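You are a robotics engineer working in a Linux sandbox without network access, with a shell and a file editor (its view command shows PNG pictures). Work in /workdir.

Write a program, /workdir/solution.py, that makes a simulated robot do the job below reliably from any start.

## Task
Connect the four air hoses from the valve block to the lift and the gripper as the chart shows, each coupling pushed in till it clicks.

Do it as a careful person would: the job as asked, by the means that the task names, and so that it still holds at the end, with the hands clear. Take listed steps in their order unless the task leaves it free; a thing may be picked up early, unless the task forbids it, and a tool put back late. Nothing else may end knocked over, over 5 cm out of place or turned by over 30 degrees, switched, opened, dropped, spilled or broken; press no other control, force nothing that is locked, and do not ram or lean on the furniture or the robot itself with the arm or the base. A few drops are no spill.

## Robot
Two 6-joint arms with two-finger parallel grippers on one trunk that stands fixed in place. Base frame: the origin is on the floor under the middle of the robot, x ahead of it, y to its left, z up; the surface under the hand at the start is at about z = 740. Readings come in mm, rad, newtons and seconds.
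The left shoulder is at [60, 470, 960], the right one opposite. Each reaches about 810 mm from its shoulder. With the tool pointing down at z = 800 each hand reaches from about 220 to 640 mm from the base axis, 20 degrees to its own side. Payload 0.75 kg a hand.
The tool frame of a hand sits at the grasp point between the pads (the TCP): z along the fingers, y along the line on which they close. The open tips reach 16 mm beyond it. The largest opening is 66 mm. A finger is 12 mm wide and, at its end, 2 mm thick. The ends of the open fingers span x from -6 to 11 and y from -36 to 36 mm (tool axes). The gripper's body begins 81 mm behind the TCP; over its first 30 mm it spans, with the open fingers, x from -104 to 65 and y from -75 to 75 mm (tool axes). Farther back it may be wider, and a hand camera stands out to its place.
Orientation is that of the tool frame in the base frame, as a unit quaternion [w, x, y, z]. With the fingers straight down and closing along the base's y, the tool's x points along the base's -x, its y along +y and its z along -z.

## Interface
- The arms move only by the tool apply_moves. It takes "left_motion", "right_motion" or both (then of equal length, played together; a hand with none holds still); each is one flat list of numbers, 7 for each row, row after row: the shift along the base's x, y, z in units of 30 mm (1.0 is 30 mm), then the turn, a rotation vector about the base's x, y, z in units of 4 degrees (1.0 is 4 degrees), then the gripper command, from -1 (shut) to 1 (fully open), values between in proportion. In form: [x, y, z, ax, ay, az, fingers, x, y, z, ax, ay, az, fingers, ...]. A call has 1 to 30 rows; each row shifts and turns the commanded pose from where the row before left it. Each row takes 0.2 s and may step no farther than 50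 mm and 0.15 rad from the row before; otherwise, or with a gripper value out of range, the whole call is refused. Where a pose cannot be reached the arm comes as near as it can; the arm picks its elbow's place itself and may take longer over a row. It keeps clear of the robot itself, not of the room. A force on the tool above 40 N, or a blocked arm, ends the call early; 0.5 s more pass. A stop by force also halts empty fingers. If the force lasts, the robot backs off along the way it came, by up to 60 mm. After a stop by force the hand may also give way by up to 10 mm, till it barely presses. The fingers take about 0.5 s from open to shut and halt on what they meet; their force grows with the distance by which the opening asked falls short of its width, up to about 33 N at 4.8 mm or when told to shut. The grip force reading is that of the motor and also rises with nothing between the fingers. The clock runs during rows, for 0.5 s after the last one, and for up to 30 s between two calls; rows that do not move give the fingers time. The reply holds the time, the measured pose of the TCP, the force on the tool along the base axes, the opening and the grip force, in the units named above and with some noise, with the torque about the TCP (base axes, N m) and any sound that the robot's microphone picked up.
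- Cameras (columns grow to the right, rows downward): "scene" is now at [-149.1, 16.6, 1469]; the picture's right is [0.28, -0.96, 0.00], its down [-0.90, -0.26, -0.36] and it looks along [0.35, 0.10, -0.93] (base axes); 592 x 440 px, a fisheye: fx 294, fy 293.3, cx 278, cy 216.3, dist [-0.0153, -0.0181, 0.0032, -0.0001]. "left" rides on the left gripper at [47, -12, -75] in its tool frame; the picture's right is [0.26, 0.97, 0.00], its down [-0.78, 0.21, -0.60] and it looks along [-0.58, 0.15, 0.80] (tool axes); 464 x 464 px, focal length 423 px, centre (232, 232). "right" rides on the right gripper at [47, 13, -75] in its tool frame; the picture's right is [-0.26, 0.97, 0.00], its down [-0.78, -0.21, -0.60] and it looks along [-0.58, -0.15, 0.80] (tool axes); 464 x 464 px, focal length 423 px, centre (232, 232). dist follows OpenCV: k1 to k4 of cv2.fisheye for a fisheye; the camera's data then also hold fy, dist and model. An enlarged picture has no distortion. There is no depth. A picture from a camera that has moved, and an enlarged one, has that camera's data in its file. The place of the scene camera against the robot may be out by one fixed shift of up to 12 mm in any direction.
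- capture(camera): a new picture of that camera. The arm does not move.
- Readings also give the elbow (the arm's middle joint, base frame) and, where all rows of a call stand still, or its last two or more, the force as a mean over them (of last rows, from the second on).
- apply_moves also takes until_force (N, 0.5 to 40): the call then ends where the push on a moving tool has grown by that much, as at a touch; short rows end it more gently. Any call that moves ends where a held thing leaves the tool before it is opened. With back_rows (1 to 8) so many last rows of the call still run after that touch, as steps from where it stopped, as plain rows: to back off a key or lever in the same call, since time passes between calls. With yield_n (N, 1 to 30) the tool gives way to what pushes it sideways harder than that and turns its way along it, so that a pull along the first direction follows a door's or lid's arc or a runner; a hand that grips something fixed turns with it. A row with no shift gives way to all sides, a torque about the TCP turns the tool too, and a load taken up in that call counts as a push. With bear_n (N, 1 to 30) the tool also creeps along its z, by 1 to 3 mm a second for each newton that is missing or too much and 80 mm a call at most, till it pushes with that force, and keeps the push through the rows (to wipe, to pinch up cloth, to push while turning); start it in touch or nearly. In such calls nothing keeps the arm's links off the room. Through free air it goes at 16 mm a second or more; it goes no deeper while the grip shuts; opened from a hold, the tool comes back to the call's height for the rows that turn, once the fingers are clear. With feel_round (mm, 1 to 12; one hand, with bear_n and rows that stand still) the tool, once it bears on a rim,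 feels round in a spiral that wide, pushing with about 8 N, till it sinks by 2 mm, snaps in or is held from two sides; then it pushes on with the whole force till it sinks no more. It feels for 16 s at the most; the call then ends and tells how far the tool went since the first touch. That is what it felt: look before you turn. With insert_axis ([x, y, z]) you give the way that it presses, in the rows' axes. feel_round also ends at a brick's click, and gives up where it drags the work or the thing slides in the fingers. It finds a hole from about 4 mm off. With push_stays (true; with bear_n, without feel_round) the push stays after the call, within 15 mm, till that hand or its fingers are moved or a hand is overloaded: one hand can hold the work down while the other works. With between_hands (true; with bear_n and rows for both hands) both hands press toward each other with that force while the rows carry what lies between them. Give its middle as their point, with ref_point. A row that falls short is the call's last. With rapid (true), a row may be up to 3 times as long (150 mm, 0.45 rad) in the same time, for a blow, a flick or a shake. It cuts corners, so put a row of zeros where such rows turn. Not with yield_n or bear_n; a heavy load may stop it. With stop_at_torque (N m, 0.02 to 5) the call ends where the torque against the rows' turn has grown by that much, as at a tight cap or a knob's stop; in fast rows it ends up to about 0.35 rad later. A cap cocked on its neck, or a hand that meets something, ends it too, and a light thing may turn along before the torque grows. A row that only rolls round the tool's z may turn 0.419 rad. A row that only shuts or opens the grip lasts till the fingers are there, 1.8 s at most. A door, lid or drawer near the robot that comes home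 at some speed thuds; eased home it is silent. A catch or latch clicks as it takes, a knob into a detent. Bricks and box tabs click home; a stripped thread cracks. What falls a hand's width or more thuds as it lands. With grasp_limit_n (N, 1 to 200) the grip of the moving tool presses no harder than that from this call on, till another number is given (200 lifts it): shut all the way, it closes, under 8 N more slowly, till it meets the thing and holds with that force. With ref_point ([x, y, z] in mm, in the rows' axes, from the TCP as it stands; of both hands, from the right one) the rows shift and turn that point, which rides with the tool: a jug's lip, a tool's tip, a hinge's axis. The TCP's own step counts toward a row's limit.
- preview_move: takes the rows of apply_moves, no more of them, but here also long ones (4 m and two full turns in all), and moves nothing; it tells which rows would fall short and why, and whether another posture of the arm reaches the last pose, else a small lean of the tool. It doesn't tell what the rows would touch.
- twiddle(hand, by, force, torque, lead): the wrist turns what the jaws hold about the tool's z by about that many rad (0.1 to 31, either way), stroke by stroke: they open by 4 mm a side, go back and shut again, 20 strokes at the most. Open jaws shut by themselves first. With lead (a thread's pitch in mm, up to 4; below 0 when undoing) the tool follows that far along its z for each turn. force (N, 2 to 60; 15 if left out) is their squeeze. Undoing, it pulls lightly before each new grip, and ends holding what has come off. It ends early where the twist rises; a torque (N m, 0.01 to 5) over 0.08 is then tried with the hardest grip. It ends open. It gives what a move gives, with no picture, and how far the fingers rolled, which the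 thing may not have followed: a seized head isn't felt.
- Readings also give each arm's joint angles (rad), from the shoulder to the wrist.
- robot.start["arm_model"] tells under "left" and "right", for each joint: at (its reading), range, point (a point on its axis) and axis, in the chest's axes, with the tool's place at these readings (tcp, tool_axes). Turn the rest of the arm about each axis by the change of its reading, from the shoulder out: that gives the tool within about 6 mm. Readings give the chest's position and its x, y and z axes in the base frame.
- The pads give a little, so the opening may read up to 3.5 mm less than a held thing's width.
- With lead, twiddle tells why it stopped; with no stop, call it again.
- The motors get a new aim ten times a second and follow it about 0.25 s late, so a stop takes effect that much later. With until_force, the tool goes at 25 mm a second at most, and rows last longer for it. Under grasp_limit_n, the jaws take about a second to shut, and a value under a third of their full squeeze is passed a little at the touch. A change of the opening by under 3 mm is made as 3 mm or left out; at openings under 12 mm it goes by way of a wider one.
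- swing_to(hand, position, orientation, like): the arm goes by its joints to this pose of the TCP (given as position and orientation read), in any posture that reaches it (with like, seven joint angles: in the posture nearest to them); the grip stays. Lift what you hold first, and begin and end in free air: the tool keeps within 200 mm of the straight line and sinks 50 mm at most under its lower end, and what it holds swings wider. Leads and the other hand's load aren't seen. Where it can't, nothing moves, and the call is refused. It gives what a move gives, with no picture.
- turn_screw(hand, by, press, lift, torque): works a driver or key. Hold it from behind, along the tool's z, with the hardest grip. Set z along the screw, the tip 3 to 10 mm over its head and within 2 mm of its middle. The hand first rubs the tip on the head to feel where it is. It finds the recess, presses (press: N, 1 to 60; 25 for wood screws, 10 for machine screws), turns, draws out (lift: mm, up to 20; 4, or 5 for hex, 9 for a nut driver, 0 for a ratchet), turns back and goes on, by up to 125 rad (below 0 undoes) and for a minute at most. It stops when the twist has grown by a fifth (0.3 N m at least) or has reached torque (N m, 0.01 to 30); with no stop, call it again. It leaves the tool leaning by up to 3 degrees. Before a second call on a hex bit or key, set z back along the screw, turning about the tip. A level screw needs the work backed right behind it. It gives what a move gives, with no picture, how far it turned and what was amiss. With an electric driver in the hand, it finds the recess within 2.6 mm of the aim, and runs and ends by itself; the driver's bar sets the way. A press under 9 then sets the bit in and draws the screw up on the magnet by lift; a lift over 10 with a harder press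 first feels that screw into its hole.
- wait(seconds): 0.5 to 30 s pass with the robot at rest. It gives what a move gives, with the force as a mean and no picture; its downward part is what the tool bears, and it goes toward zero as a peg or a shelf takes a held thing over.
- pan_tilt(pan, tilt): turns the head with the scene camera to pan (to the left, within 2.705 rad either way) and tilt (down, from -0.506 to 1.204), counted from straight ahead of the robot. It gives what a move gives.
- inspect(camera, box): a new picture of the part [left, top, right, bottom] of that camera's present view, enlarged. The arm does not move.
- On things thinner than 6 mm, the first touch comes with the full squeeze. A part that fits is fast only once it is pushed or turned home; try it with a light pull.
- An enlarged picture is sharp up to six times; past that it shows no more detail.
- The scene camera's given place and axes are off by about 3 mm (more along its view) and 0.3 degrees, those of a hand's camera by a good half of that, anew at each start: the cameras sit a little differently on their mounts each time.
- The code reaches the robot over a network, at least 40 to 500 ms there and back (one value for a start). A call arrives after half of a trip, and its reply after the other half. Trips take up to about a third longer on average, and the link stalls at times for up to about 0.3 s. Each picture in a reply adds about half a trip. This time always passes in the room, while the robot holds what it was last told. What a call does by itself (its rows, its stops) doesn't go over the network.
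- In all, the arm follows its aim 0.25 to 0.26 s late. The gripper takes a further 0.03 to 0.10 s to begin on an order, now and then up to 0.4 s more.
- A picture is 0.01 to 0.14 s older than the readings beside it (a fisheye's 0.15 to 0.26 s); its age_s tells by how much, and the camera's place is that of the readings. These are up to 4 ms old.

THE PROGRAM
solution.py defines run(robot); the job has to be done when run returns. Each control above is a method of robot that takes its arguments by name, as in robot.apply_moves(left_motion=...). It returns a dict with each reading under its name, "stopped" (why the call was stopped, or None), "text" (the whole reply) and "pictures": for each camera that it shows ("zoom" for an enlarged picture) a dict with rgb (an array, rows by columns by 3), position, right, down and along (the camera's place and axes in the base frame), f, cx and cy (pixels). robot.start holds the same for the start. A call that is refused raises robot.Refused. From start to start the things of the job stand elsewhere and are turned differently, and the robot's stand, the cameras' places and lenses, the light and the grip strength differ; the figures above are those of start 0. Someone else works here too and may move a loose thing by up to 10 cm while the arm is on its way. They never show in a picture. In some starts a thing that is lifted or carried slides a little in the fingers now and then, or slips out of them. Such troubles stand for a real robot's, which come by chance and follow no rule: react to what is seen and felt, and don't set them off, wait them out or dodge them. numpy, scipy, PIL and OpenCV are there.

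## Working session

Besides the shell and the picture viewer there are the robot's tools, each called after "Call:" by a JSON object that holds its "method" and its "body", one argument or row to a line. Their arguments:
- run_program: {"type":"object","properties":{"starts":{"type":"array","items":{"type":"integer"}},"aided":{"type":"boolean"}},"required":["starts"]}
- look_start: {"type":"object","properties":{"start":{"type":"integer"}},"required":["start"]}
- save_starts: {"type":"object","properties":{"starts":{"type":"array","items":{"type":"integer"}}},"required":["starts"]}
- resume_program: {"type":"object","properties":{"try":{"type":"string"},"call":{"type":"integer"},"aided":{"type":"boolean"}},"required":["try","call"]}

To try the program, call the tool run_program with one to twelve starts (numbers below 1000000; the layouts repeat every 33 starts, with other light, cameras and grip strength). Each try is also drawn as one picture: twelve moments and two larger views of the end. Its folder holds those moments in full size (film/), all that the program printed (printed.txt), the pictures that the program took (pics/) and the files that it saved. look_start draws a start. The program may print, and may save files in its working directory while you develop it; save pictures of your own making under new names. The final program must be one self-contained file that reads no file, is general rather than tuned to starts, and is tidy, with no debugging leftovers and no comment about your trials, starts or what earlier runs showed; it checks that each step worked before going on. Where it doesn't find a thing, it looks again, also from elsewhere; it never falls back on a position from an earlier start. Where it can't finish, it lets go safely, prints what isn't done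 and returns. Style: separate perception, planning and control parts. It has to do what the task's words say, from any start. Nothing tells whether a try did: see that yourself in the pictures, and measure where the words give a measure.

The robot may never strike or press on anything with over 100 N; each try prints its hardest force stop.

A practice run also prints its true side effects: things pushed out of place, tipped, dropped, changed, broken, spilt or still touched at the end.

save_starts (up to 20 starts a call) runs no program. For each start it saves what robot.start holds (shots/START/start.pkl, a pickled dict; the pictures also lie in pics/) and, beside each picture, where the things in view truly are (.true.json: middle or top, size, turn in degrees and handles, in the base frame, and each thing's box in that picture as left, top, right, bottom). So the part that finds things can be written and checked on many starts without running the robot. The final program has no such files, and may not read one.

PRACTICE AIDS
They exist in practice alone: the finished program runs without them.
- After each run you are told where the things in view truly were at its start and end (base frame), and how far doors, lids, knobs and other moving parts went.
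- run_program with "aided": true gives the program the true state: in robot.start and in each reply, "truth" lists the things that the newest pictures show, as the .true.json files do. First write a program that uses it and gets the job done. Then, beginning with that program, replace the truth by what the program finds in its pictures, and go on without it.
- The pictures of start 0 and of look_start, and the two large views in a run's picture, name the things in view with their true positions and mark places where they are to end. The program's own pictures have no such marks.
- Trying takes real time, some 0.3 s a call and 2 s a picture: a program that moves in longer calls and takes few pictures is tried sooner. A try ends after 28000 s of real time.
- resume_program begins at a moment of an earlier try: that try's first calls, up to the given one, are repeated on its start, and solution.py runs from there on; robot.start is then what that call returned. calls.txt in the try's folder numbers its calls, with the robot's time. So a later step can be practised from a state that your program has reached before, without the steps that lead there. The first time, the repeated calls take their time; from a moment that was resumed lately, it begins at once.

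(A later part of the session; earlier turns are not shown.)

```bash
cd /workdir; f=runs/021_start0/trace.txt; awk '($2>213 && $2<357) || $2>830' $f | grep "bear\|settle\|creep\|push_home" | sed 's/  */ /g; s/trim.*//; s/clk/c/; s/\.0\b//g' | cut -d' ' -f5- | cut -c1-120; echo; grep -B3 "bear 4 " $f | awk '($2>160 && $2<190) || ($2>460 && $2<730)' | grep -v find_s| sed 's/  */ /g; s/trim.*//; s/\.0\b//g' | cut -d' ' -f5- | cut -c1-120
```

```text
settle 1 miss[ 0.9 -0.7 0.8] 
settle 4 miss[ 0. 0.8 -0.5] 
creep left 5 -> None miss[0.6 0.7 2.6]
bear 4 d[ 1.1 0.6 -2.4] rot[-0.2 -0. 0.6] F[-2. 3. 4.] gap11 c1 T[483, 36, 820] 2
bear 8 d[ 1.2 0.7 -2.4] rot[0. 0. 0.5] F[-4. 4. 10.] gap11 c1 T[483, 36, 820] 2
bear 0 d[ 1.2 -0.1 -2.9] rot[ 0. -0. -0.2] F[ 2. -3. -2.] gap11 c1 T[483, 35, 820] 2
push_home ('valve', 1) False
settle 1 miss[-0.2 0.1 -0.4] 
settle 5 miss[ 0.3 1.2 -1.7] 
creep left 5 -> None miss[ 1.4 -0.1 3.1]
bear 4 d[ 1.8 -0.1 -2. ] rot[-0.1 0. 0.2] F[-2. 2. 6.] gap10.8 c1 T[484, 35, 820] 5
bear 8 d[ 1.9 -0.2 -1.9] rot[-0.1 -0.1 0.1] F[-0. -0. 8.] gap10.8 c1 T[484, 35, 820] 5
bear 0 d[ 1.9 -0.3 -2. ] rot[-0.1 -0.1 -0. ] F[ 3. -4. -2.] gap10.8 c1 T[484, 35, 820] 5
push_home ('valve', 1) False
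settle 1 miss[-0.5 1. -1.8] 
settle 5 miss[ 1.2 -0.6 0.1] 
creep left 5 -> None miss[ 1.3 -1.1 2.6]
bear 4 d[ 2.3 -0.4 -3.3] rot[-0.2 0.1 0.2] F[1. 1. 3.] gap10.8 c1 T[487, 34, 819] 8
bear 8 d[ 2.3 -0.2 -3.8] rot[-0.3 0. 0.1] F[2. 0. 6.] gap10.8 c1 T[487, 34, 818] 8
bear 11 d[ 2.5 -0.2 -5.3] rot[-0.2 0.1 -0.1] F[1. 1. 9.] gap10.8 c1 T[487, 34, 816] 8
bear 14 d[ 2. -0.1 -7.4] rot[-0.2 0.3 -0. ] F[-1. 2. 14.] gap10.8 c1 T[487, 34, 814] 8
bear 16 d[ 2.1 -0.2 -7.6] rot[-0.1 0.1 0. ] F[-3. 5. 17.] gap10.8 c1 T[487, 34, 814] 8
bear 18 d[ 2.2 -0.1 -7.7] rot[-0.1 0.1 0. ] F[-5. 6. 20.] gap10.8 c1 T[487, 34, 814] 8
bear 20 d[ 2.2 -0.2 -7.7] rot[-0.1 0.2 -0.1] F[-1. 4. 21.] gap10.8 c1 T[487, 34, 814] 8
bear 20 d[ 2.2 -0.1 -7.7] rot[-1. 0.6 -0.2] F[-2. 2. 18.] gap10.8 c1 T[487, 34, 814] 9
bear 20 d[ 2.1 -0.4 -7.9] rot[ 0.1 -0.1 -0.3] F[-8. 7. 24.] gap11 c1 T[487, 34, 814] 9
bear 20 d[ 2.8 -0.9 -8. ] rot[ 0. 0.6 -0.1] F[-6. 6. 24.] gap11 c1 T[487, 34, 814] 9
bear 20 d[ 3.2 -0.4 -8. ] rot[-0.6 0.7 0.2] F[-4. 6. 22.] gap11 c1 T[487, 34, 814] 8
bear 23 d[ 3.1 -0.2 -8.2] rot[-0.2 -0.4 -0.2] F[-4. 6. 26.] gap10.8 c1 T[487, 34, 814] 9
bear 23 d[ 2.8 0.1 -8.2] rot[-0.8 0.5 -0.1] F[-4. 5. 23.] gap10.8 c1 T[487, 34, 814] 9
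bear 23 d[ 2.6 -0.7 -8.6] rot[ 0.1 -0.1 -0. ] F[-8. 7. 27.] gap11 c1 T[487, 34, 814] 10
bear 23 d[ 3. -0.6 -8.4] rot[-0. 0.5 0.1] F[-3. 4. 26.] gap11 c1 T[487, 34, 814] 9
bear 23 d[ 3.2 -0.2 -8.3] rot[-0.8 0.9 -0.2] F[ 1. 1. 21.] gap10.8 c1 T[487, 34, 814] 8
bear 0 d[ 2.6 -0.4 -8.7] rot[ 0.1 -0.4 -0.2] F[ 2. -1. 0.] gap10.8 c1 T[487, 34, 814] 8
push_home ('valve', 1) False
settle 2 miss[ 0.2 0.7 -0.6] 
settle 5 miss[0.1 0.8 0.3] 
creep left 5 -> None miss[ 0.8 -1.3 3.2]
bear 4 d[ 1.2 -1.6 -1.6] rot[-0.3 -0.3 -0. ] F[-2. 3. 5.] gap10.8 c1 T[482, 34, 820] 1
bear 8 d[ 1.2 -1.5 -1.6] rot[-0.1 -0.2 -0.2] F[-1. 2. 10.] gap10.8 c1 T[482, 34, 820] 1
bear 0 d[ 0.9 -1.4 -1.9] rot[ 0.1 -0.1 -0.1] F[ 0. -0. 0.] gap10.8 c1 T[482, 34, 820] 1
push_home ('valve', 1) False
settle 2 miss[-0.2 -1.3 -1.1] 
settle 4 miss[-0.8 0.3 -0.3] 
creep left 5 -> None miss[-0.7 -2. 1.6]
bear 4 d[-0.6 -1.6 -3.9] rot[-0.2 -0. 0.1] F[-0. 2. 4.] gap10.8 c1 T[484, 35, 818] 0
bear 8 d[-0.4 -1.6 -5.7] rot[-0.1 0.2 -0. ] F[-1. 3. 8.] gap10.8 c1 T[484, 35, 816] 0
bear 11 d[-0.3 -1.7 -8.8] rot[-0.1 0.5 0.2] F[ 0. 3. 10.] gap10.8 c1 T[484, 35, 813] 0
bear 14 d[-0.2 -1.5 -9.6] rot[-0.1 0.5 0.1] F[-1. 3. 14.] gap10.8 c1 T[484, 35, 812] 0
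bear 16 d[ -0.1 -1.8 -10.4] rot[-0.1 0.2 -0.2] F[-2. 3. 18.] gap10.8 c1 T[484, 35, 811] 0
bear 18 d[ -0.4 -1.4 -14.5] rot[-0. 0.5 -0.2] F[ 1. 1. 16.] gap10.8 c2 T[484, 35, 807] 0
bear 0 d[ -0.8 -1.7 -14.4] rot[-0.3 0.2 0. ] F[ 7. -8. -6.] gap11 c2 T[484, 35, 808] 0
bear -6 d[ -1. -1.6 -14.2] rot[ 0.1 -0.1 -0.2] F[ 9. -11. -13.] gap11 c2 T[484, 35, 808] 1
bear 0 d[ -1. -1.4 -14. ] rot[-0.3 -0.1 -0.1] F[ 6. -6. -6.] gap11 c2 T[484, 35, 808] 1
push_home ('valve', 1) True
settle 1 miss[-1.4 0.5 -2. ] 
settle 3 miss[0.1 0.1 0.4] 
creep left 5 -> None miss[-0.2 -2.1 2.6]
bear 4 d[-0.1 -2.4 -2.4] rot[-0.1 -0. -0.2] F[0. 2. 3.] gap12.4 c6 T[337, -59, 821] 1
bear 8 d[ 0.1 -2.6 -2.4] rot[-0.1 -0.1 -0.3] F[-2. 5. 9.] gap12.4 c6 T[337, -60, 821] 1
bear 0 d[ 0.4 -2.1 -2.1] rot[ 0.3 -0.2 -0.3] F[ 0. -1. 0.] gap12.4 c6 T[337, -59, 821] 1
push_home ('gripper', 0) False
settle 1 miss[-0.4 0.5 -0.7] 
settle 1 miss[-0.7 0.3 0.1] 
creep left 5 -> None miss[-0.7 -1.1 2.3]
bear 4 d[-0.4 -1.5 -2.6] rot[ 0.1 -0.1 -0. ] F[-1. 5. 5.] gap12.4 c6 T[336, -59, 821] 1
bear 8 d[-0.5 -2.4 -2.7] rot[-0.1 -0.1 -0. ] F[-1. 2. 8.] gap12.4 c6 T[336, -59, 821] 1
bear 11 d[-0.3 -2.6 -2.7] rot[-0.3 -0.3 -0.5] F[-0. 0. 12.] gap12.4 c6 T[336, -60, 821] 1
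bear 14 d[-0.5 -2.4 -2.6] rot[-0.4 0.1 -0.2] F[ 2. -1. 12.] gap12.4 c6 T[336, -59, 821] 1
bear 0 d[-0.4 -1.8 -2.3] rot[-0.2 -0. -0.1] F[ 1. -2. 0.] gap12.4 c6 T[337, -59, 821] 1
push_home ('gripper', 0) False
settle 1 miss[-1.5 1.1 -1.3] 

settle 1 miss[-0.6 0.2 0.3] 
creep right 5 -> None miss[1.5 0. 2.1]
bear 4 d[ 1. 0.6 -3.8] rot[ 0.1 -0.3 -0. ] F[-3. -2. 5.] gap11 clk0 T[339, 161, 819] 2
settle 4 miss[-0.8 -0.6 0.1] 
creep right 5 -> None miss[-0.3 -0.4 1.9]
bear 4 d[-0. -0. -3.5] rot[ 0.2 0.1 -0.1] F[-1. 1. 4.] gap12.4 clk2 T[483, -17, 819] 3
settle 5 miss[-0.4 0.7 -1.6] 
creep left 5 -> None miss[-0.1 -1.2 2.3]
bear 4 d[-0.7 -1.8 -4.4] rot[ 0.1 -0.1 -0.3] F[-0. -0. 4.] gap10.8 clk3 T[338, -115, 819] 3
settle 1 miss[ 0.6 -0.5 0.4] 
creep right 5 -> None miss[0.3 0.3 1.9]
bear 4 d[ 0.2 0.4 -4.4] rot[-0. -0.3 0.4] F[-1. -4. 6.] gap12.4 clk4 T[339, 106, 818] 1
settle 5 miss[ 1.2 -0.2 0.6] 
creep left 5 -> None miss[1.4 0.1 1.8]
bear 4 d[ 1.7 0.1 -2.9] rot[-0.1 -0.3 -0.1] F[-2. 1. 5.] gap11.6 clk5 T[485, 86, 820] 3
```

```bash
cd /workdir; cat > tr.sh <<'E'
#!/bin/bash
# tr.sh run start from to [all]
f=/workdir/runs/$1_start$2/trace.txt
if [ -z "$5" ]; then g="bear\|settle\|let_go\|wait_for\|26.00\|creep\|heard\|find_socket"; else g=XXXX; fi
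awk -v a=${3:-0} -v b=${4:-99999} '$2>=a && $2<=b' $f | grep -v "$g" | sed 's/  */ /g; s/trim.*//; s/\.0\b//g; s/^ //; s/\[ /[/g' | cut -c1-170
E
chmod +x tr.sh; ./tr.sh 021 17 | grep -v "V[0-9]*) ())" | head -50
```

```text
11 10.9 p6 calibrate left
22 45.9 p11 calibrate right
33 75 p16 connect blue
33 75 p16 pick_up 
41 87.6 p22 look_for left [303. 84.4 747.2] 240 -> ((V20 V21) (C[303.2 84. 743.7][-0.93 -0.31 -0.19] C[287.3 133.9 743.6][-0.95 -0.28 -0.15])) 
45 96.1 p24 look_for left [287.2 133.7 747.2] 240 -> ((V22 V23) (C[287. 133.5 745. ][-0.95 -0.31 -0.09] C[302.2 84.1 745.7][-0.94 -0.32 -0.1 ])) 
45 96.1 p24 take G(l in[0.1 0.03 -0.99] t35 f1 o32 c7) C[302.2 84.1 745.7][-0.94 -0.32 -0.1 ] (V22 V23)
52 114 p25 grip left 0 -> 12.50 miss[-0.5 0.6 1.2]
53 118.5 p25 take_other_end left
64 152.4 p30 look_for right [330. 70. 955.2] 200 -> ((V28 V29) (C[347.3 84.2 961.3][-0.03 0.02 -1. ])) 
64 152.4 p30 take G(r in[0.71 0.71 -0.01] t35 f1 o32 c6.8) C[347.3 84.2 961.3][-0.03 0.02 -1. ] (V28 V29)
71 166.9 p31 grip right 0 -> 12.50 miss[1.3 1. 1.3]
73 168.7 p32 check_hold left -> C[3.2 0. 13.4][0.83 -0. 0.56] tilt34.3 along2.6 tip[26.3 -0.1 29.2]
74 168.7 p33 check_hold right -> C[4.7 -1.1 11.4][0.82 0. 0.57] tilt34.5 along2.4 tip[27.8 -1.1 27.2]
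74 168.7 p33 plug left (valve 2) -1.30
79 184.1 p34 check_hold left -> C[2.7 0.4 14.5][0.83 -0. 0.56] tilt34.1 along2.3 tip[25.9 0.4 30.2]
94 209.3 p35 push_home ('valve', 2) True
99 224.3 p36 check_hold right -> C[5.1 -1.3 11.2][0.83 0.01 0.56] tilt34.4 along2.2 tip[28.2 -1.1 27. ]
99 224.3 p36 plug right (gripper 1) 1.77
103 237 p37 check_hold right -> C[5.1 -0.3 10.7][0.83 0.01 0.56] tilt34.4 along2.5 tip[28.2 -0.1 26.5]
116 261.7 p38 push_home ('gripper', 1) True
119 271 p38 connect green
119 271 p38 pick_up 
133 294.4 p47 look_for right [227.8 -251.2 740.2] 240 -> ((V44 V45 V46) (C[208.2 -305.3 746.1][-0.99 -0.15 -0.01] C[200.5 -254.1 746.1][-0.99 -0.14 -0.03])) 
166 383.5 p61 ! stopped in row 10 (right hand): the arm was blocked; the commanded pose is now the measured one
166 383.5 p61 SETBACK stopped in row 10 (right hand): the arm was blocked; the commanded pose is now the measured one
166 383.5 p61 recover 
169 389.9 p61 pick_up 
183 413.2 p70 look_for right [227.8 -251.2 740.2] 240 -> ((V67 V68 V69) (C[208.2 -305.3 744.7][-0.99 -0.15 -0.01] C[200.4 -254. 745.3][-0.99 -0.14 -0.01])) 
217 503.4 p85 take G(r in[0.01 0. -1. ] t21 f-1 o32 c205.4) C[208.2 -305.3 744.7][-0.99 -0.15 -0.01] (V67 V68 V69)
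224 525 p86 grip right 0 -> 12.50 miss[-1.3 -0.2 0.6]
225 529.1 p86 take_other_end right
256 631.2 p106 look_for left [330. -70. 955.2] 200 -> ((V104 V105) (C[313.8 -52. 993.7][0.57 -0.31 -0.76])) 
256 631.2 p106 take G(l in[-0.48 -0.88 0. ] t35 f1 o32 c4.3) C[313.8 -52. 993.7][0.57 -0.31 -0.76] (V104 V105)
263 648.8 p107 grip left 0 -> 12.40 miss[0.4 -1.9 0.6]
265 650.6 p108 check_hold left -> C[3.1 -0.2 10.8][0.81 -0. 0.59] tilt35.8 along4.2 tip[25.8 -0.2 27.2]
266 650.6 p109 check_hold right -> C[6.1 -1. 13.8][-0.95 -0. 0.3 ] tilt162.4 along2.2 tip[-20.6 -1.1 22.2]
266 650.6 p109 take_other_end left
302 758.3 p131 SETBACK the hose's free end doesn't hang where it can be taken
302 758.3 p131 recover 
306 768.4 p131 take_other_end left
340 866.1 p153 SETBACK the hose's free end doesn't hang where it can be taken
340 866.1 p153 recover 
344 876.3 p153 take_other_end left
378 974.1 p175 SETBACK the hose's free end doesn't hang where it can be taken
378 974.1 p175 recover 
382 984.2 p175 recover 
385 988 p175 lay_down left
391 1013 p175 connect red
391 1013 p175 pick_up 
```

View /workdir/runs/021_start17/film.png

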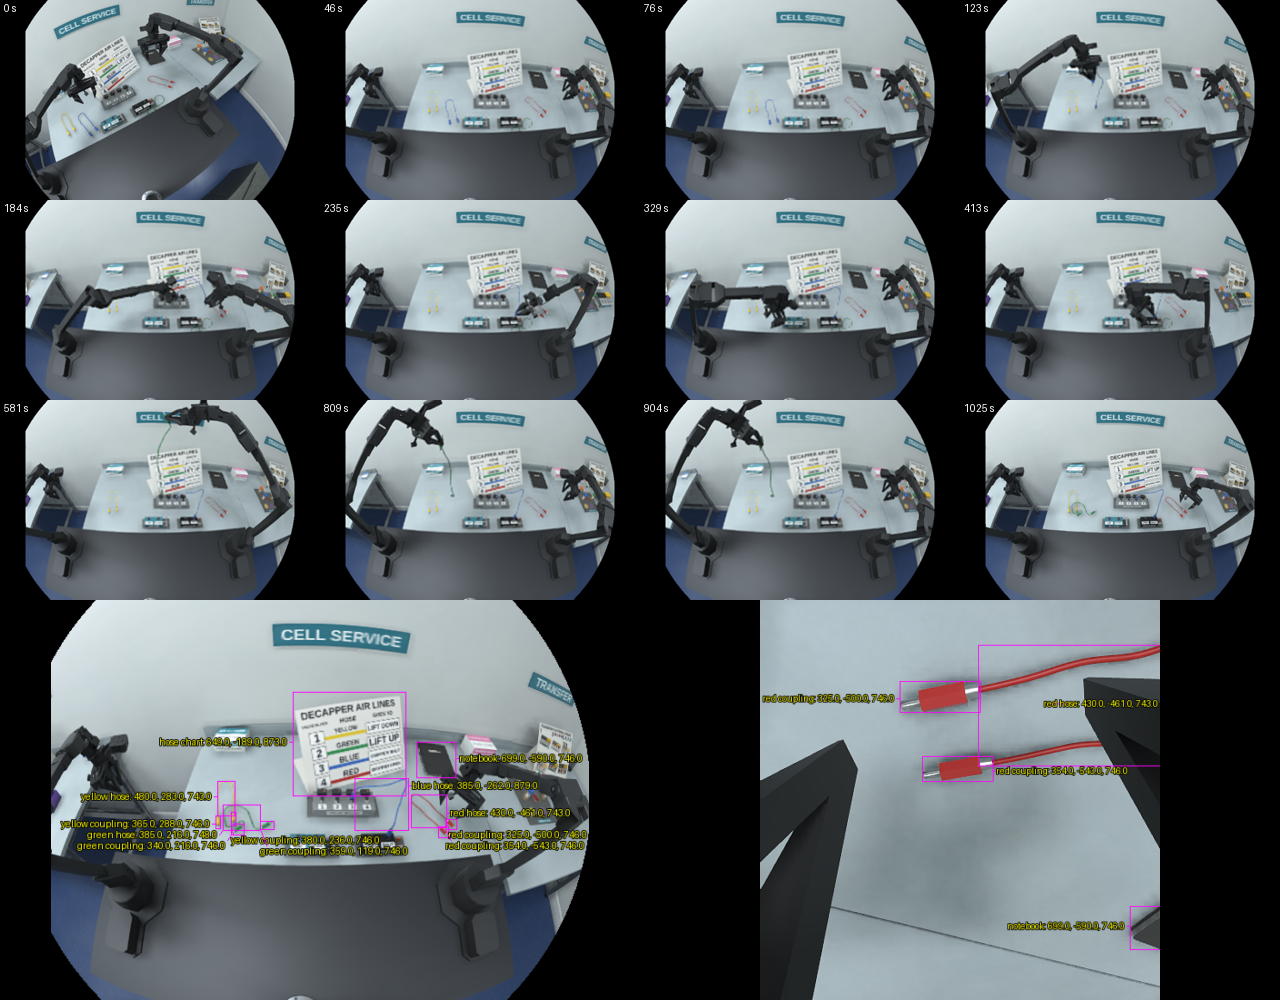

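```bash
cd /workdir; ls; wc -l src/* dev/*; cat mk.sh tr.sh; cat dev/trace.py
```

```text
dev
exp.py
mk.sh
mont.py
old
pics
runs
shots
show.py
solution.py
src
start0
tmp
tr.sh
    163 src/a_geometry.py
    131 src/b_parts.py
    227 src/c_view.py
    311 src/d_hoses.py
    308 src/e_plan.py
    222 src/f_arm.py
    387 src/g_job.py
      0 dev/__pycache__
    100 dev/base.py
     96 dev/common.py
     39 dev/load.py
     19 dev/plan_test.py
     30 dev/quads.py
     23 dev/rec.py
     75 dev/trace.py
   2131 total
#!/bin/bash
cd /workdir; if [ "$1" = final ]; then cat src/*.py > solution.py; else cat src/*.py dev/trace.py $@ > solution.py; fi; python3 -m pyflakes solution.py 2>/dev/null | head; python3 -c "import ast;ast.parse(open('solution.py').read())"
#!/bin/bash
# tr.sh run start from to [all]
f=/workdir/runs/$1_start$2/trace.txt
if [ -z "$5" ]; then g="bear\|settle\|let_go\|wait_for\|26.00\|creep\|heard\|find_socket"; else g=XXXX; fi
awk -v a=${3:-0} -v b=${4:-99999} '$2>=a && $2<=b' $f | grep -v "$g" | sed 's/  */ /g; s/trim.*//; s/\.0\b//g; s/^ //; s/\[ /[/g' | cut -c1-170

# ---- development only
import sys, pickle, time, traceback; sys.path.insert(0,'/workdir/dev')
from rec import Rec, Enough
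_LIMITS=dict(limit=1100,wall=1500); _MAXSET=5
_run=run; _G={}
def _fmt(v):
    if isinstance(v,Coupling): return f"C{v.middle.round(1)}{v.axis.round(2)}"
    if isinstance(v,Grasp): return f"G({v.hand[0]} in{v.inward.round(2)} t{v.tilt/DEG:.0f} f{v.flip} o{v.opening} c{v.cost:.1f})"
    if isinstance(v,View): return f"V{getattr(v,'idx','')}"
    if isinstance(v,np.ndarray): return str(v.round(1)) if v.size<=3 else ''
    if isinstance(v,float): return f"{v:.2f}"
    if isinstance(v,list) and len(v)>4: return ''
    if isinstance(v,(list,tuple)): return '('+' '.join(map(_fmt,v))+')'
    if isinstance(v,dict): return '' if len(v)>4 else '{'+' '.join(f"{_fmt(k)}:{_fmt(x)}" for k,x in v.items())+'}'
    if isinstance(v,(str,int,bool,type(None),np.bool_)): return str(v)
    return ''
def _say(*a):
    r=_G['robot']; print(f"{r.n:4d} {r.last['time_s']:6.1f} p{r.npic}",*a,file=_G['f'],flush=True)
def _trace(cls,name,before=True,after=False,extra=None):
    g=globals(); f=getattr(cls,name) if cls else g[name]
    def w(*a,**k):
        if before: _say(name,*map(_fmt,a)); _G['robot'].tag=name
        r=f(*a,**k)
        if after: _say('  ',name,'' if before else ' '.join(map(_fmt,a)),'->',_fmt(r),extra(r,*a) if extra else '')
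        return r
    setattr(cls,name,w) if cls else g.__setitem__(name,w)
def _truth(job,p):
    T=[t for t in (_G['robot'].last.get('truth') or []) if t['name']==f'{job.colour} coupling' and norm(np.array(t['centre'])-p)<60]
    return ' '.join(f"T{t['centre']} {t['tilt']}" for t in T[:1])
def _bear(r,d,hand,over,axes,force):
    a=d.arms[hand]; j=_G['job']; F=a.read('mean force' if hand+'_mean force' in a.reply else 'contact_force')
    return f"d{(r-_G['mouth']).round(1)} rot{(turn_vector(a.pose()[1]@axes.T)/DEG).round(1)} F{F.round(0)} gap{a.read('finger_gap')} clk{d.clicks} "+_truth(j,r)
def _settle(r,d,hand,q,heading,point,tol):
    a=d.arms[hand]; P,Q=a.pose(); p,R=a.kinematics.pose(q)
    return f"miss{(P+Q@point-p-R@point).round(1)} trim{(a.trim*1000).round(1)} way{a.way}"
for n in 'pick_up take take_other_end lay_down plug recover connect let_go calibrate'.split(): _trace(Job,n)
_trace(Job,'look_for',False,True)
_trace(Job,'check_hold',False,True,lambda r,j,h:f"tilt{np.arctan2(j.arms[h].held.axis[2],j.arms[h].held.axis[0])/DEG:.1f} along{(FINGERTIP-j.arms[h].held.middle)@j.arms[h].held.axis:.1f} tip{j.arms[h].held.tip.round(1)}")
_trace(Job,'wait_for_rest',False,True)
_trace(Driver,'grip',False,True,lambda r,d,h,o:f"miss{(d.arms[h].pose()[0]-d.arms[h].kinematics.pose(d.arms[h].goal())[0]).round(1)}")
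_trace(None,'find_socket',False,True,lambda r,v,e:'' if r is None else str((r-e).round(1)))
_b=Driver.bear
def _bb(d,hand,over,axes,force):
    r=_b(d,hand,over,axes,force); _say('    bear',force,_bear(r,d,hand,over,axes,force)); return r
Driver.bear=_bb
_s=Driver.settle
def _ss(*a):
    n=_G['robot'].n; r=_s(*a); _say('    settle',_G['robot'].n-n,_settle(r,*a)); return r
Driver.settle=_ss
_trace(Driver,'creep',False,True,lambda r,d,h,q,n:f"miss{(d.arms[h].pose()[0]-d.arms[h].kinematics.pose(q)[0]).round(1)}")
_p=Job.push_home
def _pp(j,hand,port,mouth,axes):
    _G['mouth']=mouth; r=_p(j,hand,port,mouth,axes); _say('  push_home',port,r); return r
Job.push_home=_pp
_v=Eyes.view
def _vv(e,c,p):
    v=_v(e,c,p); r=_G['robot']; v.idx=r.npic-1; j=_G['job']
    r.log[-1].update(pose=(v.position,v.axes),colour=j.colour,tool={h:a.pose() for h,a in j.arms.items()},held={h:(k.middle,k.axis,k.corner) for h,k in j.holds().items()})
    return v
Eyes.view=_vv
_i=Job.__init__
def _ii(j,robot): _G['job']=j; _i(j,robot)
Job.__init__=_ii
def _si(s,*a):
    Exception.__init__(s,*a); _say('SETBACK',*a); _G['sb']=_G.get('sb',0)+1
    if _G['sb']>_MAXSET: raise Enough()
Setback.__init__=_si
def run(robot):
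    robot=_G['robot']=Rec(robot,**_LIMITS); _G['f']=open('trace.txt','w'); robot.say=_say
    try: _run(robot)
    except Enough: print('cut off by the development guard')
    except Exception: _say(traceback.format_exc()); print(traceback.format_exc()[-300:])
    finally:
        j=_G['job']; _say('END cpu',round(time.process_time()),'wall',round(time.time()-robot.t0),'plugged',len(j.plugged)); robot.save(); pickle.dump((list(j.calibration.blocks),j.calibration.pack()),open('cal.pkl','wb'))wc: dev/__pycache__: Is a directory
```

```bash
cd /workdir; cat src/g_job.py
```

```text
# ======================================================================================
# The job
# ======================================================================================

CALIBRATION_VIEWS = [(10, -15), (-30, 5), (50, 5), (10, 25), (-35, 35), (70, 25), (-70, 10), (0, -40)]
BENCH_VIEWS = [(0, -25), (40, 0), (-40, 0), (0, 10), (80, -5), (-80, -5), (0, -48)]
AIR_VIEWS = [(-25, 45), (25, 45), (0, 25), (-50, 40), (50, 40)]
PATIENCE = 700.0                    # seconds for one hose in one round
FIRM_GAP = 10.0, 13.6               # what the fingers read on a hex body, from across its flats to across its corners
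IDEAL_HOLDS = [ideal_hold(tilt) for tilt in PLUG_TILTS]
NUDGES = [(0, 0), (0, 0), (2, 0), (-2, 0), (0, 2), (0, -2), (4, 0), (-4, 0)]    # along and across the line of sight


class Job:
    """Each hose is lifted by one end, caught at the other by the second hand, and plugged in at both."""

    def __init__(self, robot):
        chest = np.round(robot.start["chest position"])
        kinematics = {hand: Kinematics(robot.start["arm_model"][hand], chest) for hand in HANDS}
        self.calibration = Calibration(kinematics)
        self.driver = Driver(robot, self.calibration)
        self.arms = self.driver.arms
        self.eyes = Eyes(self.driver, self.calibration, robot.start)
        self.planner = Planner(kinematics, self.eyes.mounts)
        self.chart, self.wiring, self.plugged = None, {}, set()
        self.colour, self.failed_grasps = None, []

    # ---- What is known

    def socket(self, port):
        return self.calibration.blocks[port[0]].sockets()[port[1]]

    def open_sockets(self):
        return {port: self.socket(port) for port in self.wiring[self.colour] if port not in self.plugged}

    def plugged_end(self):
        """Where the present hose leaves the coupling that is plugged in already, if one is."""
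        height = NIPPLE_LENGTH - SEAT_DEPTH + 2 * HEX_HALF + FERRULE_LENGTH
        return next((self.socket(port) + height * UP for port in self.wiring.get(self.colour, ()) if port in self.plugged), None)

    def holds(self):
        return {hand: arm.held for hand, arm in self.arms.items() if arm.held is not None}

    def update_room(self):
        things = [box for block in self.calibration.blocks.values() for box in block.boxes()] + [self.chart.box()]
        self.planner.bench = self.calibration.bench
        self.planner.room = Room.around(self.calibration.bench, things).with_couplings_in(map(self.socket, self.plugged))

    # ---- Moving

    def go(self, goals, speed=40.0):
        starts = {hand: arm.goal() for hand, arm in self.arms.items()}
        openings = {hand: max(arm.opening, 12) for hand, arm in self.arms.items()}
        self.driver.follow(self.planner.route(starts, goals, openings, self.holds(), self.plugged_end()), speed)
        if any(self.arms[hand].read("finger_gap") < 4 for hand in self.holds()):
            raise Setback("a coupling slipped out of the fingers")

    def posture_for(self, hand, position, axes):
        q = self.arms[hand].kinematics.solve(position, axes, 0.0)
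        if q is None:
            raise Setback("a pose is out of reach")
        return q

    def park(self, hands):
        goals = {hand: self.planner.parked(hand) for hand in hands}
        goals = {hand: q for hand, q in goals.items() if np.abs(q - self.arms[hand].goal()).max() > 0.2}
        if goals:
            self.go(goals)

    def let_go(self, hand):
        """Opens the fingers a little, draws them back and raises the hand."""
        arm = self.arms[hand]
        arm.held = None
        if arm.opening == 0:
            self.driver.grip(hand, RELEASE_OPENING)
        self.driver.follow({hand: self.planner.way_out(hand, arm.goal(), -45 * arm.pose()[1][:, 2])}, 18)

    # ---- Getting to know the bench

    def survey(self):
        """Finds the three blocks and reads the chart, with the head turned another way if need be."""
        for pan, tilt in ((0, 0.9), (0, 0.8), (0.25, 0.85), (-0.25, 0.85)):
            self.eyes.turn_head(pan, tilt)
            self.calibration.blocks, self.calibration.sightings = self.locate_blocks(), []
            blocks = self.calibration.blocks
            views = {kind: self.eyes.close_up("scene", block.origin, 260) for kind, block in blocks.items()}
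            if sum(self.calibration.add(view, 0.03, 2) for view in views.values()) < len(BLOCK_SHAPES):
                continue
            for aside, width in ((0, 660), (0, 900), (200, 660), (-200, 660)):
                view = self.eyes.close_up("scene", blocks["valve"].to_world([240, aside, 80]), width)
                found = find_chart(view, self.calibration.bench)
                self.wiring = found and read_chart(view, *found, blocks, views) or {}
                if self.wiring:
                    self.chart = found[0]
                    return self.update_room()
        raise Setback("the blocks or the chart couldn't be made out")

    def locate_blocks(self):
        blocks = {}
        for x, y, width in ((420, 0, 700), (420, 150, 500), (420, -150, 500), (600, 0, 550), (420, 0, 900)):
            blocks = find_blocks(self.eyes.close_up("scene", np.array([x, y, BENCH_Z + BLOCK_HEIGHT]), width)) | blocks
            if len(blocks) == len(BLOCK_SHAPES):
                break
        return blocks

    def calibrate(self, hand):
        """Shows the blocks' labels to a hand's camera from several sides, which tells how its joints misread."""
        blocks, shoulder = self.calibration.blocks, self.arms[hand].kinematics.shoulder
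        near = min((blocks[kind].origin for kind in ("lift", "gripper")), key=lambda origin: norm(origin - shoulder))
        accepted = 0
        for share, distance in ((0.5, 300), (0.2, 340), (0.7, 340)):
            target = near + share * (blocks["valve"].origin - near)
            for q in self.planner.viewpoints(hand, target, distance, CALIBRATION_VIEWS):
                self.go({hand: q})
                accepted += self.calibration.add(self.eyes.picture(hand), 0.2)
                if accepted == 5:
                    self.update_room()
                    return self.park([hand])
        raise Setback(f"the {hand} hand's camera doesn't see the blocks")

    # ---- Taking hold

    def look_for(self, hand, spot, distance, attitudes):
        """Views of a spot and the present hose's loose couplings there."""
        views, couplings = [], []
        for q in itertools.islice(self.planner.viewpoints(hand, spot, distance, attitudes), 4):
            self.go({hand: q})
            views.append(self.eyes.picture(hand))
            couplings = [c for c in find_couplings(views, self.colour, spot)
                         if all(norm(c.tip - self.socket(port)) > 20 for port in self.plugged)]
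            if couplings or colour_mask(views[0], self.colour).sum() < 50:
                break
        return views, couplings

    def pick_up(self):
        """Takes a loose coupling of the present hose from where it lies."""
        self.park(HANDS)
        found = find_chart(self.eyes.close_up("scene", self.chart.point(0, 120), 720), self.calibration.bench)
        self.chart = found[0] if found else self.chart
        self.update_room()
        overviews = [self.eyes.close_up("scene", np.array([400, y, self.calibration.bench]), 620) for y in (0, 360, -360)]
        prospects = self.planner.prospects(HANDS, self.open_sockets(), IDEAL_HOLDS)
        options = []
        for spot in search_spots(overviews, self.colour, self.calibration.bench, self.chart):
            hand = "left" if spot[1] > 0 else "right"
            self.park([OTHER[hand]])
            self.arms[hand].opening = 66
            views, couplings = self.look_for(hand, spot, 240, BENCH_VIEWS)
            for coupling in couplings:
                grasp = self.planner.grasp(coupling, prospects, functools.partial(clutter, views))
                if grasp is not None:
                    failures = sum(norm(coupling.middle - place) < 15 for place in self.failed_grasps)
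                    options.append((grasp.cost + 5 * failures, grasp, coupling, views))
            if len(options) >= len(self.open_sockets()) or any(o[0] < min(prospects.values()) + 20 for o in options):
                break
        if not options:
            raise Setback("no coupling lies within reach")
        _, grasp, coupling, views = min(options, key=lambda option: option[0])
        self.park([OTHER[grasp.hand]])
        self.take(grasp, coupling, views)

    def take(self, grasp, coupling, views):
        """Closes in on a coupling, looks at it again from close by, grips it and lifts it."""
        hand, arm, approach = grasp.hand, self.arms[grasp.hand], grasp.approach(coupling)

        def short_of_it(distance):
            position, axes = grasp.pose(coupling)
            return self.posture_for(hand, position - distance * approach, axes)

        way_in = self.planner.way_out(hand, short_of_it(28), -17 * approach)[::-1]
        arm.opening = grasp.opening
        self.go({hand: way_in[0]})
        self.driver.follow({hand: way_in}, 20)
        close = self.eyes.close_up(hand, coupling.middle, 70)
        coupling = fit_coupling([view for view in views if view.camera == hand] + [close], self.colour, coupling,
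                                near_to(coupling, 3.0, 0.1), (8, 5, 3, 1.5, 0.8))
        if support(close, self.colour, coupling, 1.5) < 0.5:
            raise Setback("the coupling isn't where it was")
        self.driver.settle(hand, short_of_it(16), approach, FINGERTIP, 1.5)
        self.driver.creep(hand, short_of_it(0), 7)
        expected = coupling.seen_from(*arm.pose())
        if not FIRM_GAP[0] < self.driver.grip(hand, 0) < FIRM_GAP[1]:
            self.failed_grasps.append(coupling.middle)
            raise Setback("the fingers didn't close on the coupling's body")
        arm.held, arm.firm = expected, True
        self.driver.follow({hand: self.planner.way_out(hand, arm.goal())}, 20)

    def take_other_end(self, holder):
        """Holds the hose up so that its other end hangs free, and takes that end with the other hand."""
        arm, taker, bench = self.arms[holder], OTHER[holder], self.calibration.bench
        shown = self.planner.dangling(holder, arm.held, np.array([330, 70 * SIDE[holder], bench + 215]))
        hanging = arm.held.moved(*arm.kinematics.pose(shown)).dangling_mate()
        prospects = self.planner.prospects([taker], self.open_sockets(), [arm.held] if pluggable(arm.held) else IDEAL_HOLDS)
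        if self.arms[taker].held is None:
            x, y, _ = arm.coupling().dangling_mate().middle
            self.go({holder: self.planner.dangling(holder, arm.held, np.array([max(x, 280), y, bench + 200]))}, 30)
            self.go({holder: shown}, 20)
        else:
            heading = heading_of(hanging.middle - self.arms[taker].kinematics.shoulder)
            self.go({holder: shown, taker: self.posture_for(taker, hanging.middle + 25 * UP, tool_axes(heading, 35 * DEG))}, 25)
            self.let_go(taker)
        self.wait_for_rest(hanging.middle)
        self.arms[taker].opening = 66
        views, couplings = self.look_for(taker, hanging.middle, 200, AIR_VIEWS)
        grasps = [(self.planner.grasp(coupling, prospects), coupling) for coupling in couplings[:1]]
        if not grasps or grasps[0][0] is None:
            raise Setback("the hose's free end doesn't hang where it can be taken")
        self.take(*grasps[0], views)

    def wait_for_rest(self, place):
        """Waits until the coupling that hangs there has stopped swinging."""
        for _ in range(6):
            self.driver.call("wait", seconds=10)
            views = [self.eyes.close_up("scene", place, 160) for _ in range(3)]
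            patches = [thick_patches(view, self.colour, view.scale(place))[:1] for view in views]
            if all(patches) and np.ptp(patches, axis=0).max() < 0.8 * views[0].scale(place):
                return

    def check_hold(self, hand):
        """Measures how the coupling sits in the fingers; returns that, or None if the hold is no good."""
        arm = self.arms[hand]
        seen = fit_held(self.eyes.close_up(hand, arm.coupling().middle, 56), self.colour, arm.held, arm.pose())
        arm.held = seen or arm.held
        arm.firm = arm.firm and seen is not None and arm.read("finger_gap") > FIRM_GAP[0]
        return arm.held if arm.firm else None

    def lay_down(self, hand, prospects=None):
        arm, anchor = self.arms[hand], self.plugged_end()
        q = self.planner.laying(hand, arm.held, arm.coupling().middle if anchor is None else anchor, prospects)
        way_in = self.planner.way_out(hand, q)[::-1]
        self.go({hand: way_in[0]})
        self.driver.follow({hand: way_in}, 15)
        self.let_go(hand)

    # ---- Plugging in

    def plug(self, hand, port, heading):
        arm, other, socket = self.arms[hand], OTHER[hand], self.socket(port)

        def nipple_at(point):
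            return self.posture_for(hand, *upright_pose(arm.held, heading, point))

        goals = {hand: nipple_at(socket + HOVER_HEIGHT * UP)}
        if other in self.holds():
            goals[other] = self.planner.escort(other, self.arms[other].held, socket, [goals[hand], nipple_at(socket)])
        self.go(goals, 30)
        self.driver.follow({hand: [nipple_at(socket + height * UP) for height in (90, 65, 40, 15)]}, 18)
        mouth = socket
        for nudge in NUDGES:
            # The socket comes into the camera's view only when the nipple is close above it.
            self.driver.settle(hand, nipple_at(mouth + 7 * UP), -UP, arm.held.tip, 2.5)
            if self.check_hold(hand) is None or self.planner.insertion(hand, arm.held, socket, self.planner.room, heading)[1] is None:
                raise Setback("the coupling has shifted in the fingers")
            seen = find_socket(self.eyes.close_up(hand, mouth, 28), mouth)
            mouth = mouth if seen is None else seen
            aim = mouth + turn_z(heading) @ [*nudge, 0]
            self.driver.settle(hand, nipple_at(aim + 3 * UP), -UP, arm.held.tip, 1.0)
            self.driver.creep(hand, nipple_at(aim - 5 * UP), 5)
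            if self.push_home(hand, port, aim, upright_pose(arm.held, heading, aim)[1]):
                self.let_go(hand)
                self.update_room()
                return self.park([hand])
            self.driver.follow({hand: [nipple_at(aim + 10 * UP)]}, 5)
        arm.firm = False
        raise Setback("the coupling won't go into its socket")

    def push_home(self, hand, port, mouth, axes):
        """Pushes ever harder until the latch clicks, and tries it with a light pull; tells whether it holds."""
        bear, clicks = functools.partial(self.driver.bear, hand), self.driver.clicks
        rocked = [turn(2 * DEG * direction(quarter * np.pi / 2)) @ axes for quarter in range(4)]
        pushes = [(axes, force, least) for force, least in ((4, -9), (8, 2.5), (11, 2.5), (14, 6), (16, 6), (18, 6))]
        pushes += [(turned, force, 6) for force in (20, 23) for turned in [axes, *rocked]]
        centre = None
        try:
            for turned, force, least_depth in pushes:
                tip = bear(mouth if centre is None else centre, turned, force)
                if centre is None and mouth[2] - tip[2] > 3.5:
                    centre = tip
                if self.driver.clicks > clicks or mouth[2] - tip[2] < least_depth:
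                    break
            rested = bear(tip if centre is None else centre, axes, 0)
            if self.driver.clicks > clicks:
                if bear(rested, axes, -6)[2] - rested[2] > 6:
                    clicks = self.driver.clicks
                bear(rested, axes, 0)
        finally:
            if self.driver.clicks > clicks:
                self.plugged.add(port)
                self.arms[hand].held = None
        return port in self.plugged

    # ---- The order of things

    def advance(self):
        """Takes the next step for the present hose, by what the hands hold and what is plugged in."""
        sockets, holders = self.open_sockets(), list(self.holds())
        if not holders:
            return self.pick_up()
        if len(holders) < len(sockets):
            return self.take_other_end(holders[0])
        plan = self.planner.pairing({hand: [self.check_hold(hand)] for hand in holders}, sockets)
        possible = [step for step in plan if step[0] < HOPELESS]
        if len(possible) < len(holders) == 2:
            at_best = self.planner.pairing({hand: IDEAL_HOLDS for hand in holders}, sockets)
            if sum(step[0] < HOPELESS for step in at_best) > len(possible):
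                return self.take_other_end(OTHER[plan[-1][1]])
        if possible:
            return self.plug(*possible[-1][1:])
        return self.lay_down(holders[0], self.planner.prospects(HANDS, sockets, IDEAL_HOLDS))

    def recover(self):
        """Brings both hands back into free air; one that has lost its coupling is opened and parked."""
        for hand, arm in self.arms.items():
            with contextlib.suppress(Setback):
                self.driver.take_over(hand)
            if arm.held is not None and arm.read("finger_gap") > 4:
                self.driver.follow({hand: self.planner.way_out(hand, arm.goal())}, 15)
            elif arm.opening < 66:
                self.let_go(hand)
        self.park(set(HANDS) - set(self.holds()))

    def connect(self, colour):
        self.colour, self.failed_grasps, troubled = colour, [], False
        deadline = self.driver.time + PATIENCE
        for _ in range(24):
            try:
                if troubled:
                    self.recover()
                    troubled = False
                if not self.open_sockets():
                    return
                if self.driver.time > deadline:
                    break
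                self.advance()
            except Setback as setback:
                print(f"{colour} hose: {setback}")
                troubled = True
        self.put_away()

    def put_away(self):
        """Lays down whatever is held and takes the hands clear."""
        with contextlib.suppress(Setback):
            self.recover()
        for hand in self.holds():
            with contextlib.suppress(Setback):
                if len(self.holds()) == 1:
                    self.lay_down(hand)
            with contextlib.suppress(Setback):
                self.let_go(hand)
                self.park([hand])

    def work(self):
        for hand in HANDS:
            self.driver.take_over(hand)
        self.park(HANDS)
        self.survey()
        for hand in HANDS:
            self.calibrate(hand)

        def urgency(colour):
            """Inner valve ports first, while the hand still has room beside them; of those, the farthest first."""
            port = self.wiring[colour][0]
            return abs(BLOCK_SHAPES["valve"]["ports"][port[1]]), -abs(self.socket(port)[1])

        for colour in sorted(self.wiring, key=urgency) * 2:
            self.connect(colour)
        self.park(HANDS)

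    def report(self):
        missing = [f"{colour} hose to {kind} port {index + 1}" for colour, ports in self.wiring.items()
                   for kind, index in ports if (kind, index) not in self.plugged]
        if not self.wiring:
            print("Not done: no hose is connected.")
        else:
            print(f"Not done: {', '.join(missing)}." if missing else "All four hoses are connected.")


def run(robot):
    job = Job(robot)
    try:
        job.work()
    except Setback as setback:
        print(f"Stopped: {setback}")
        job.put_away()
    job.report()
```

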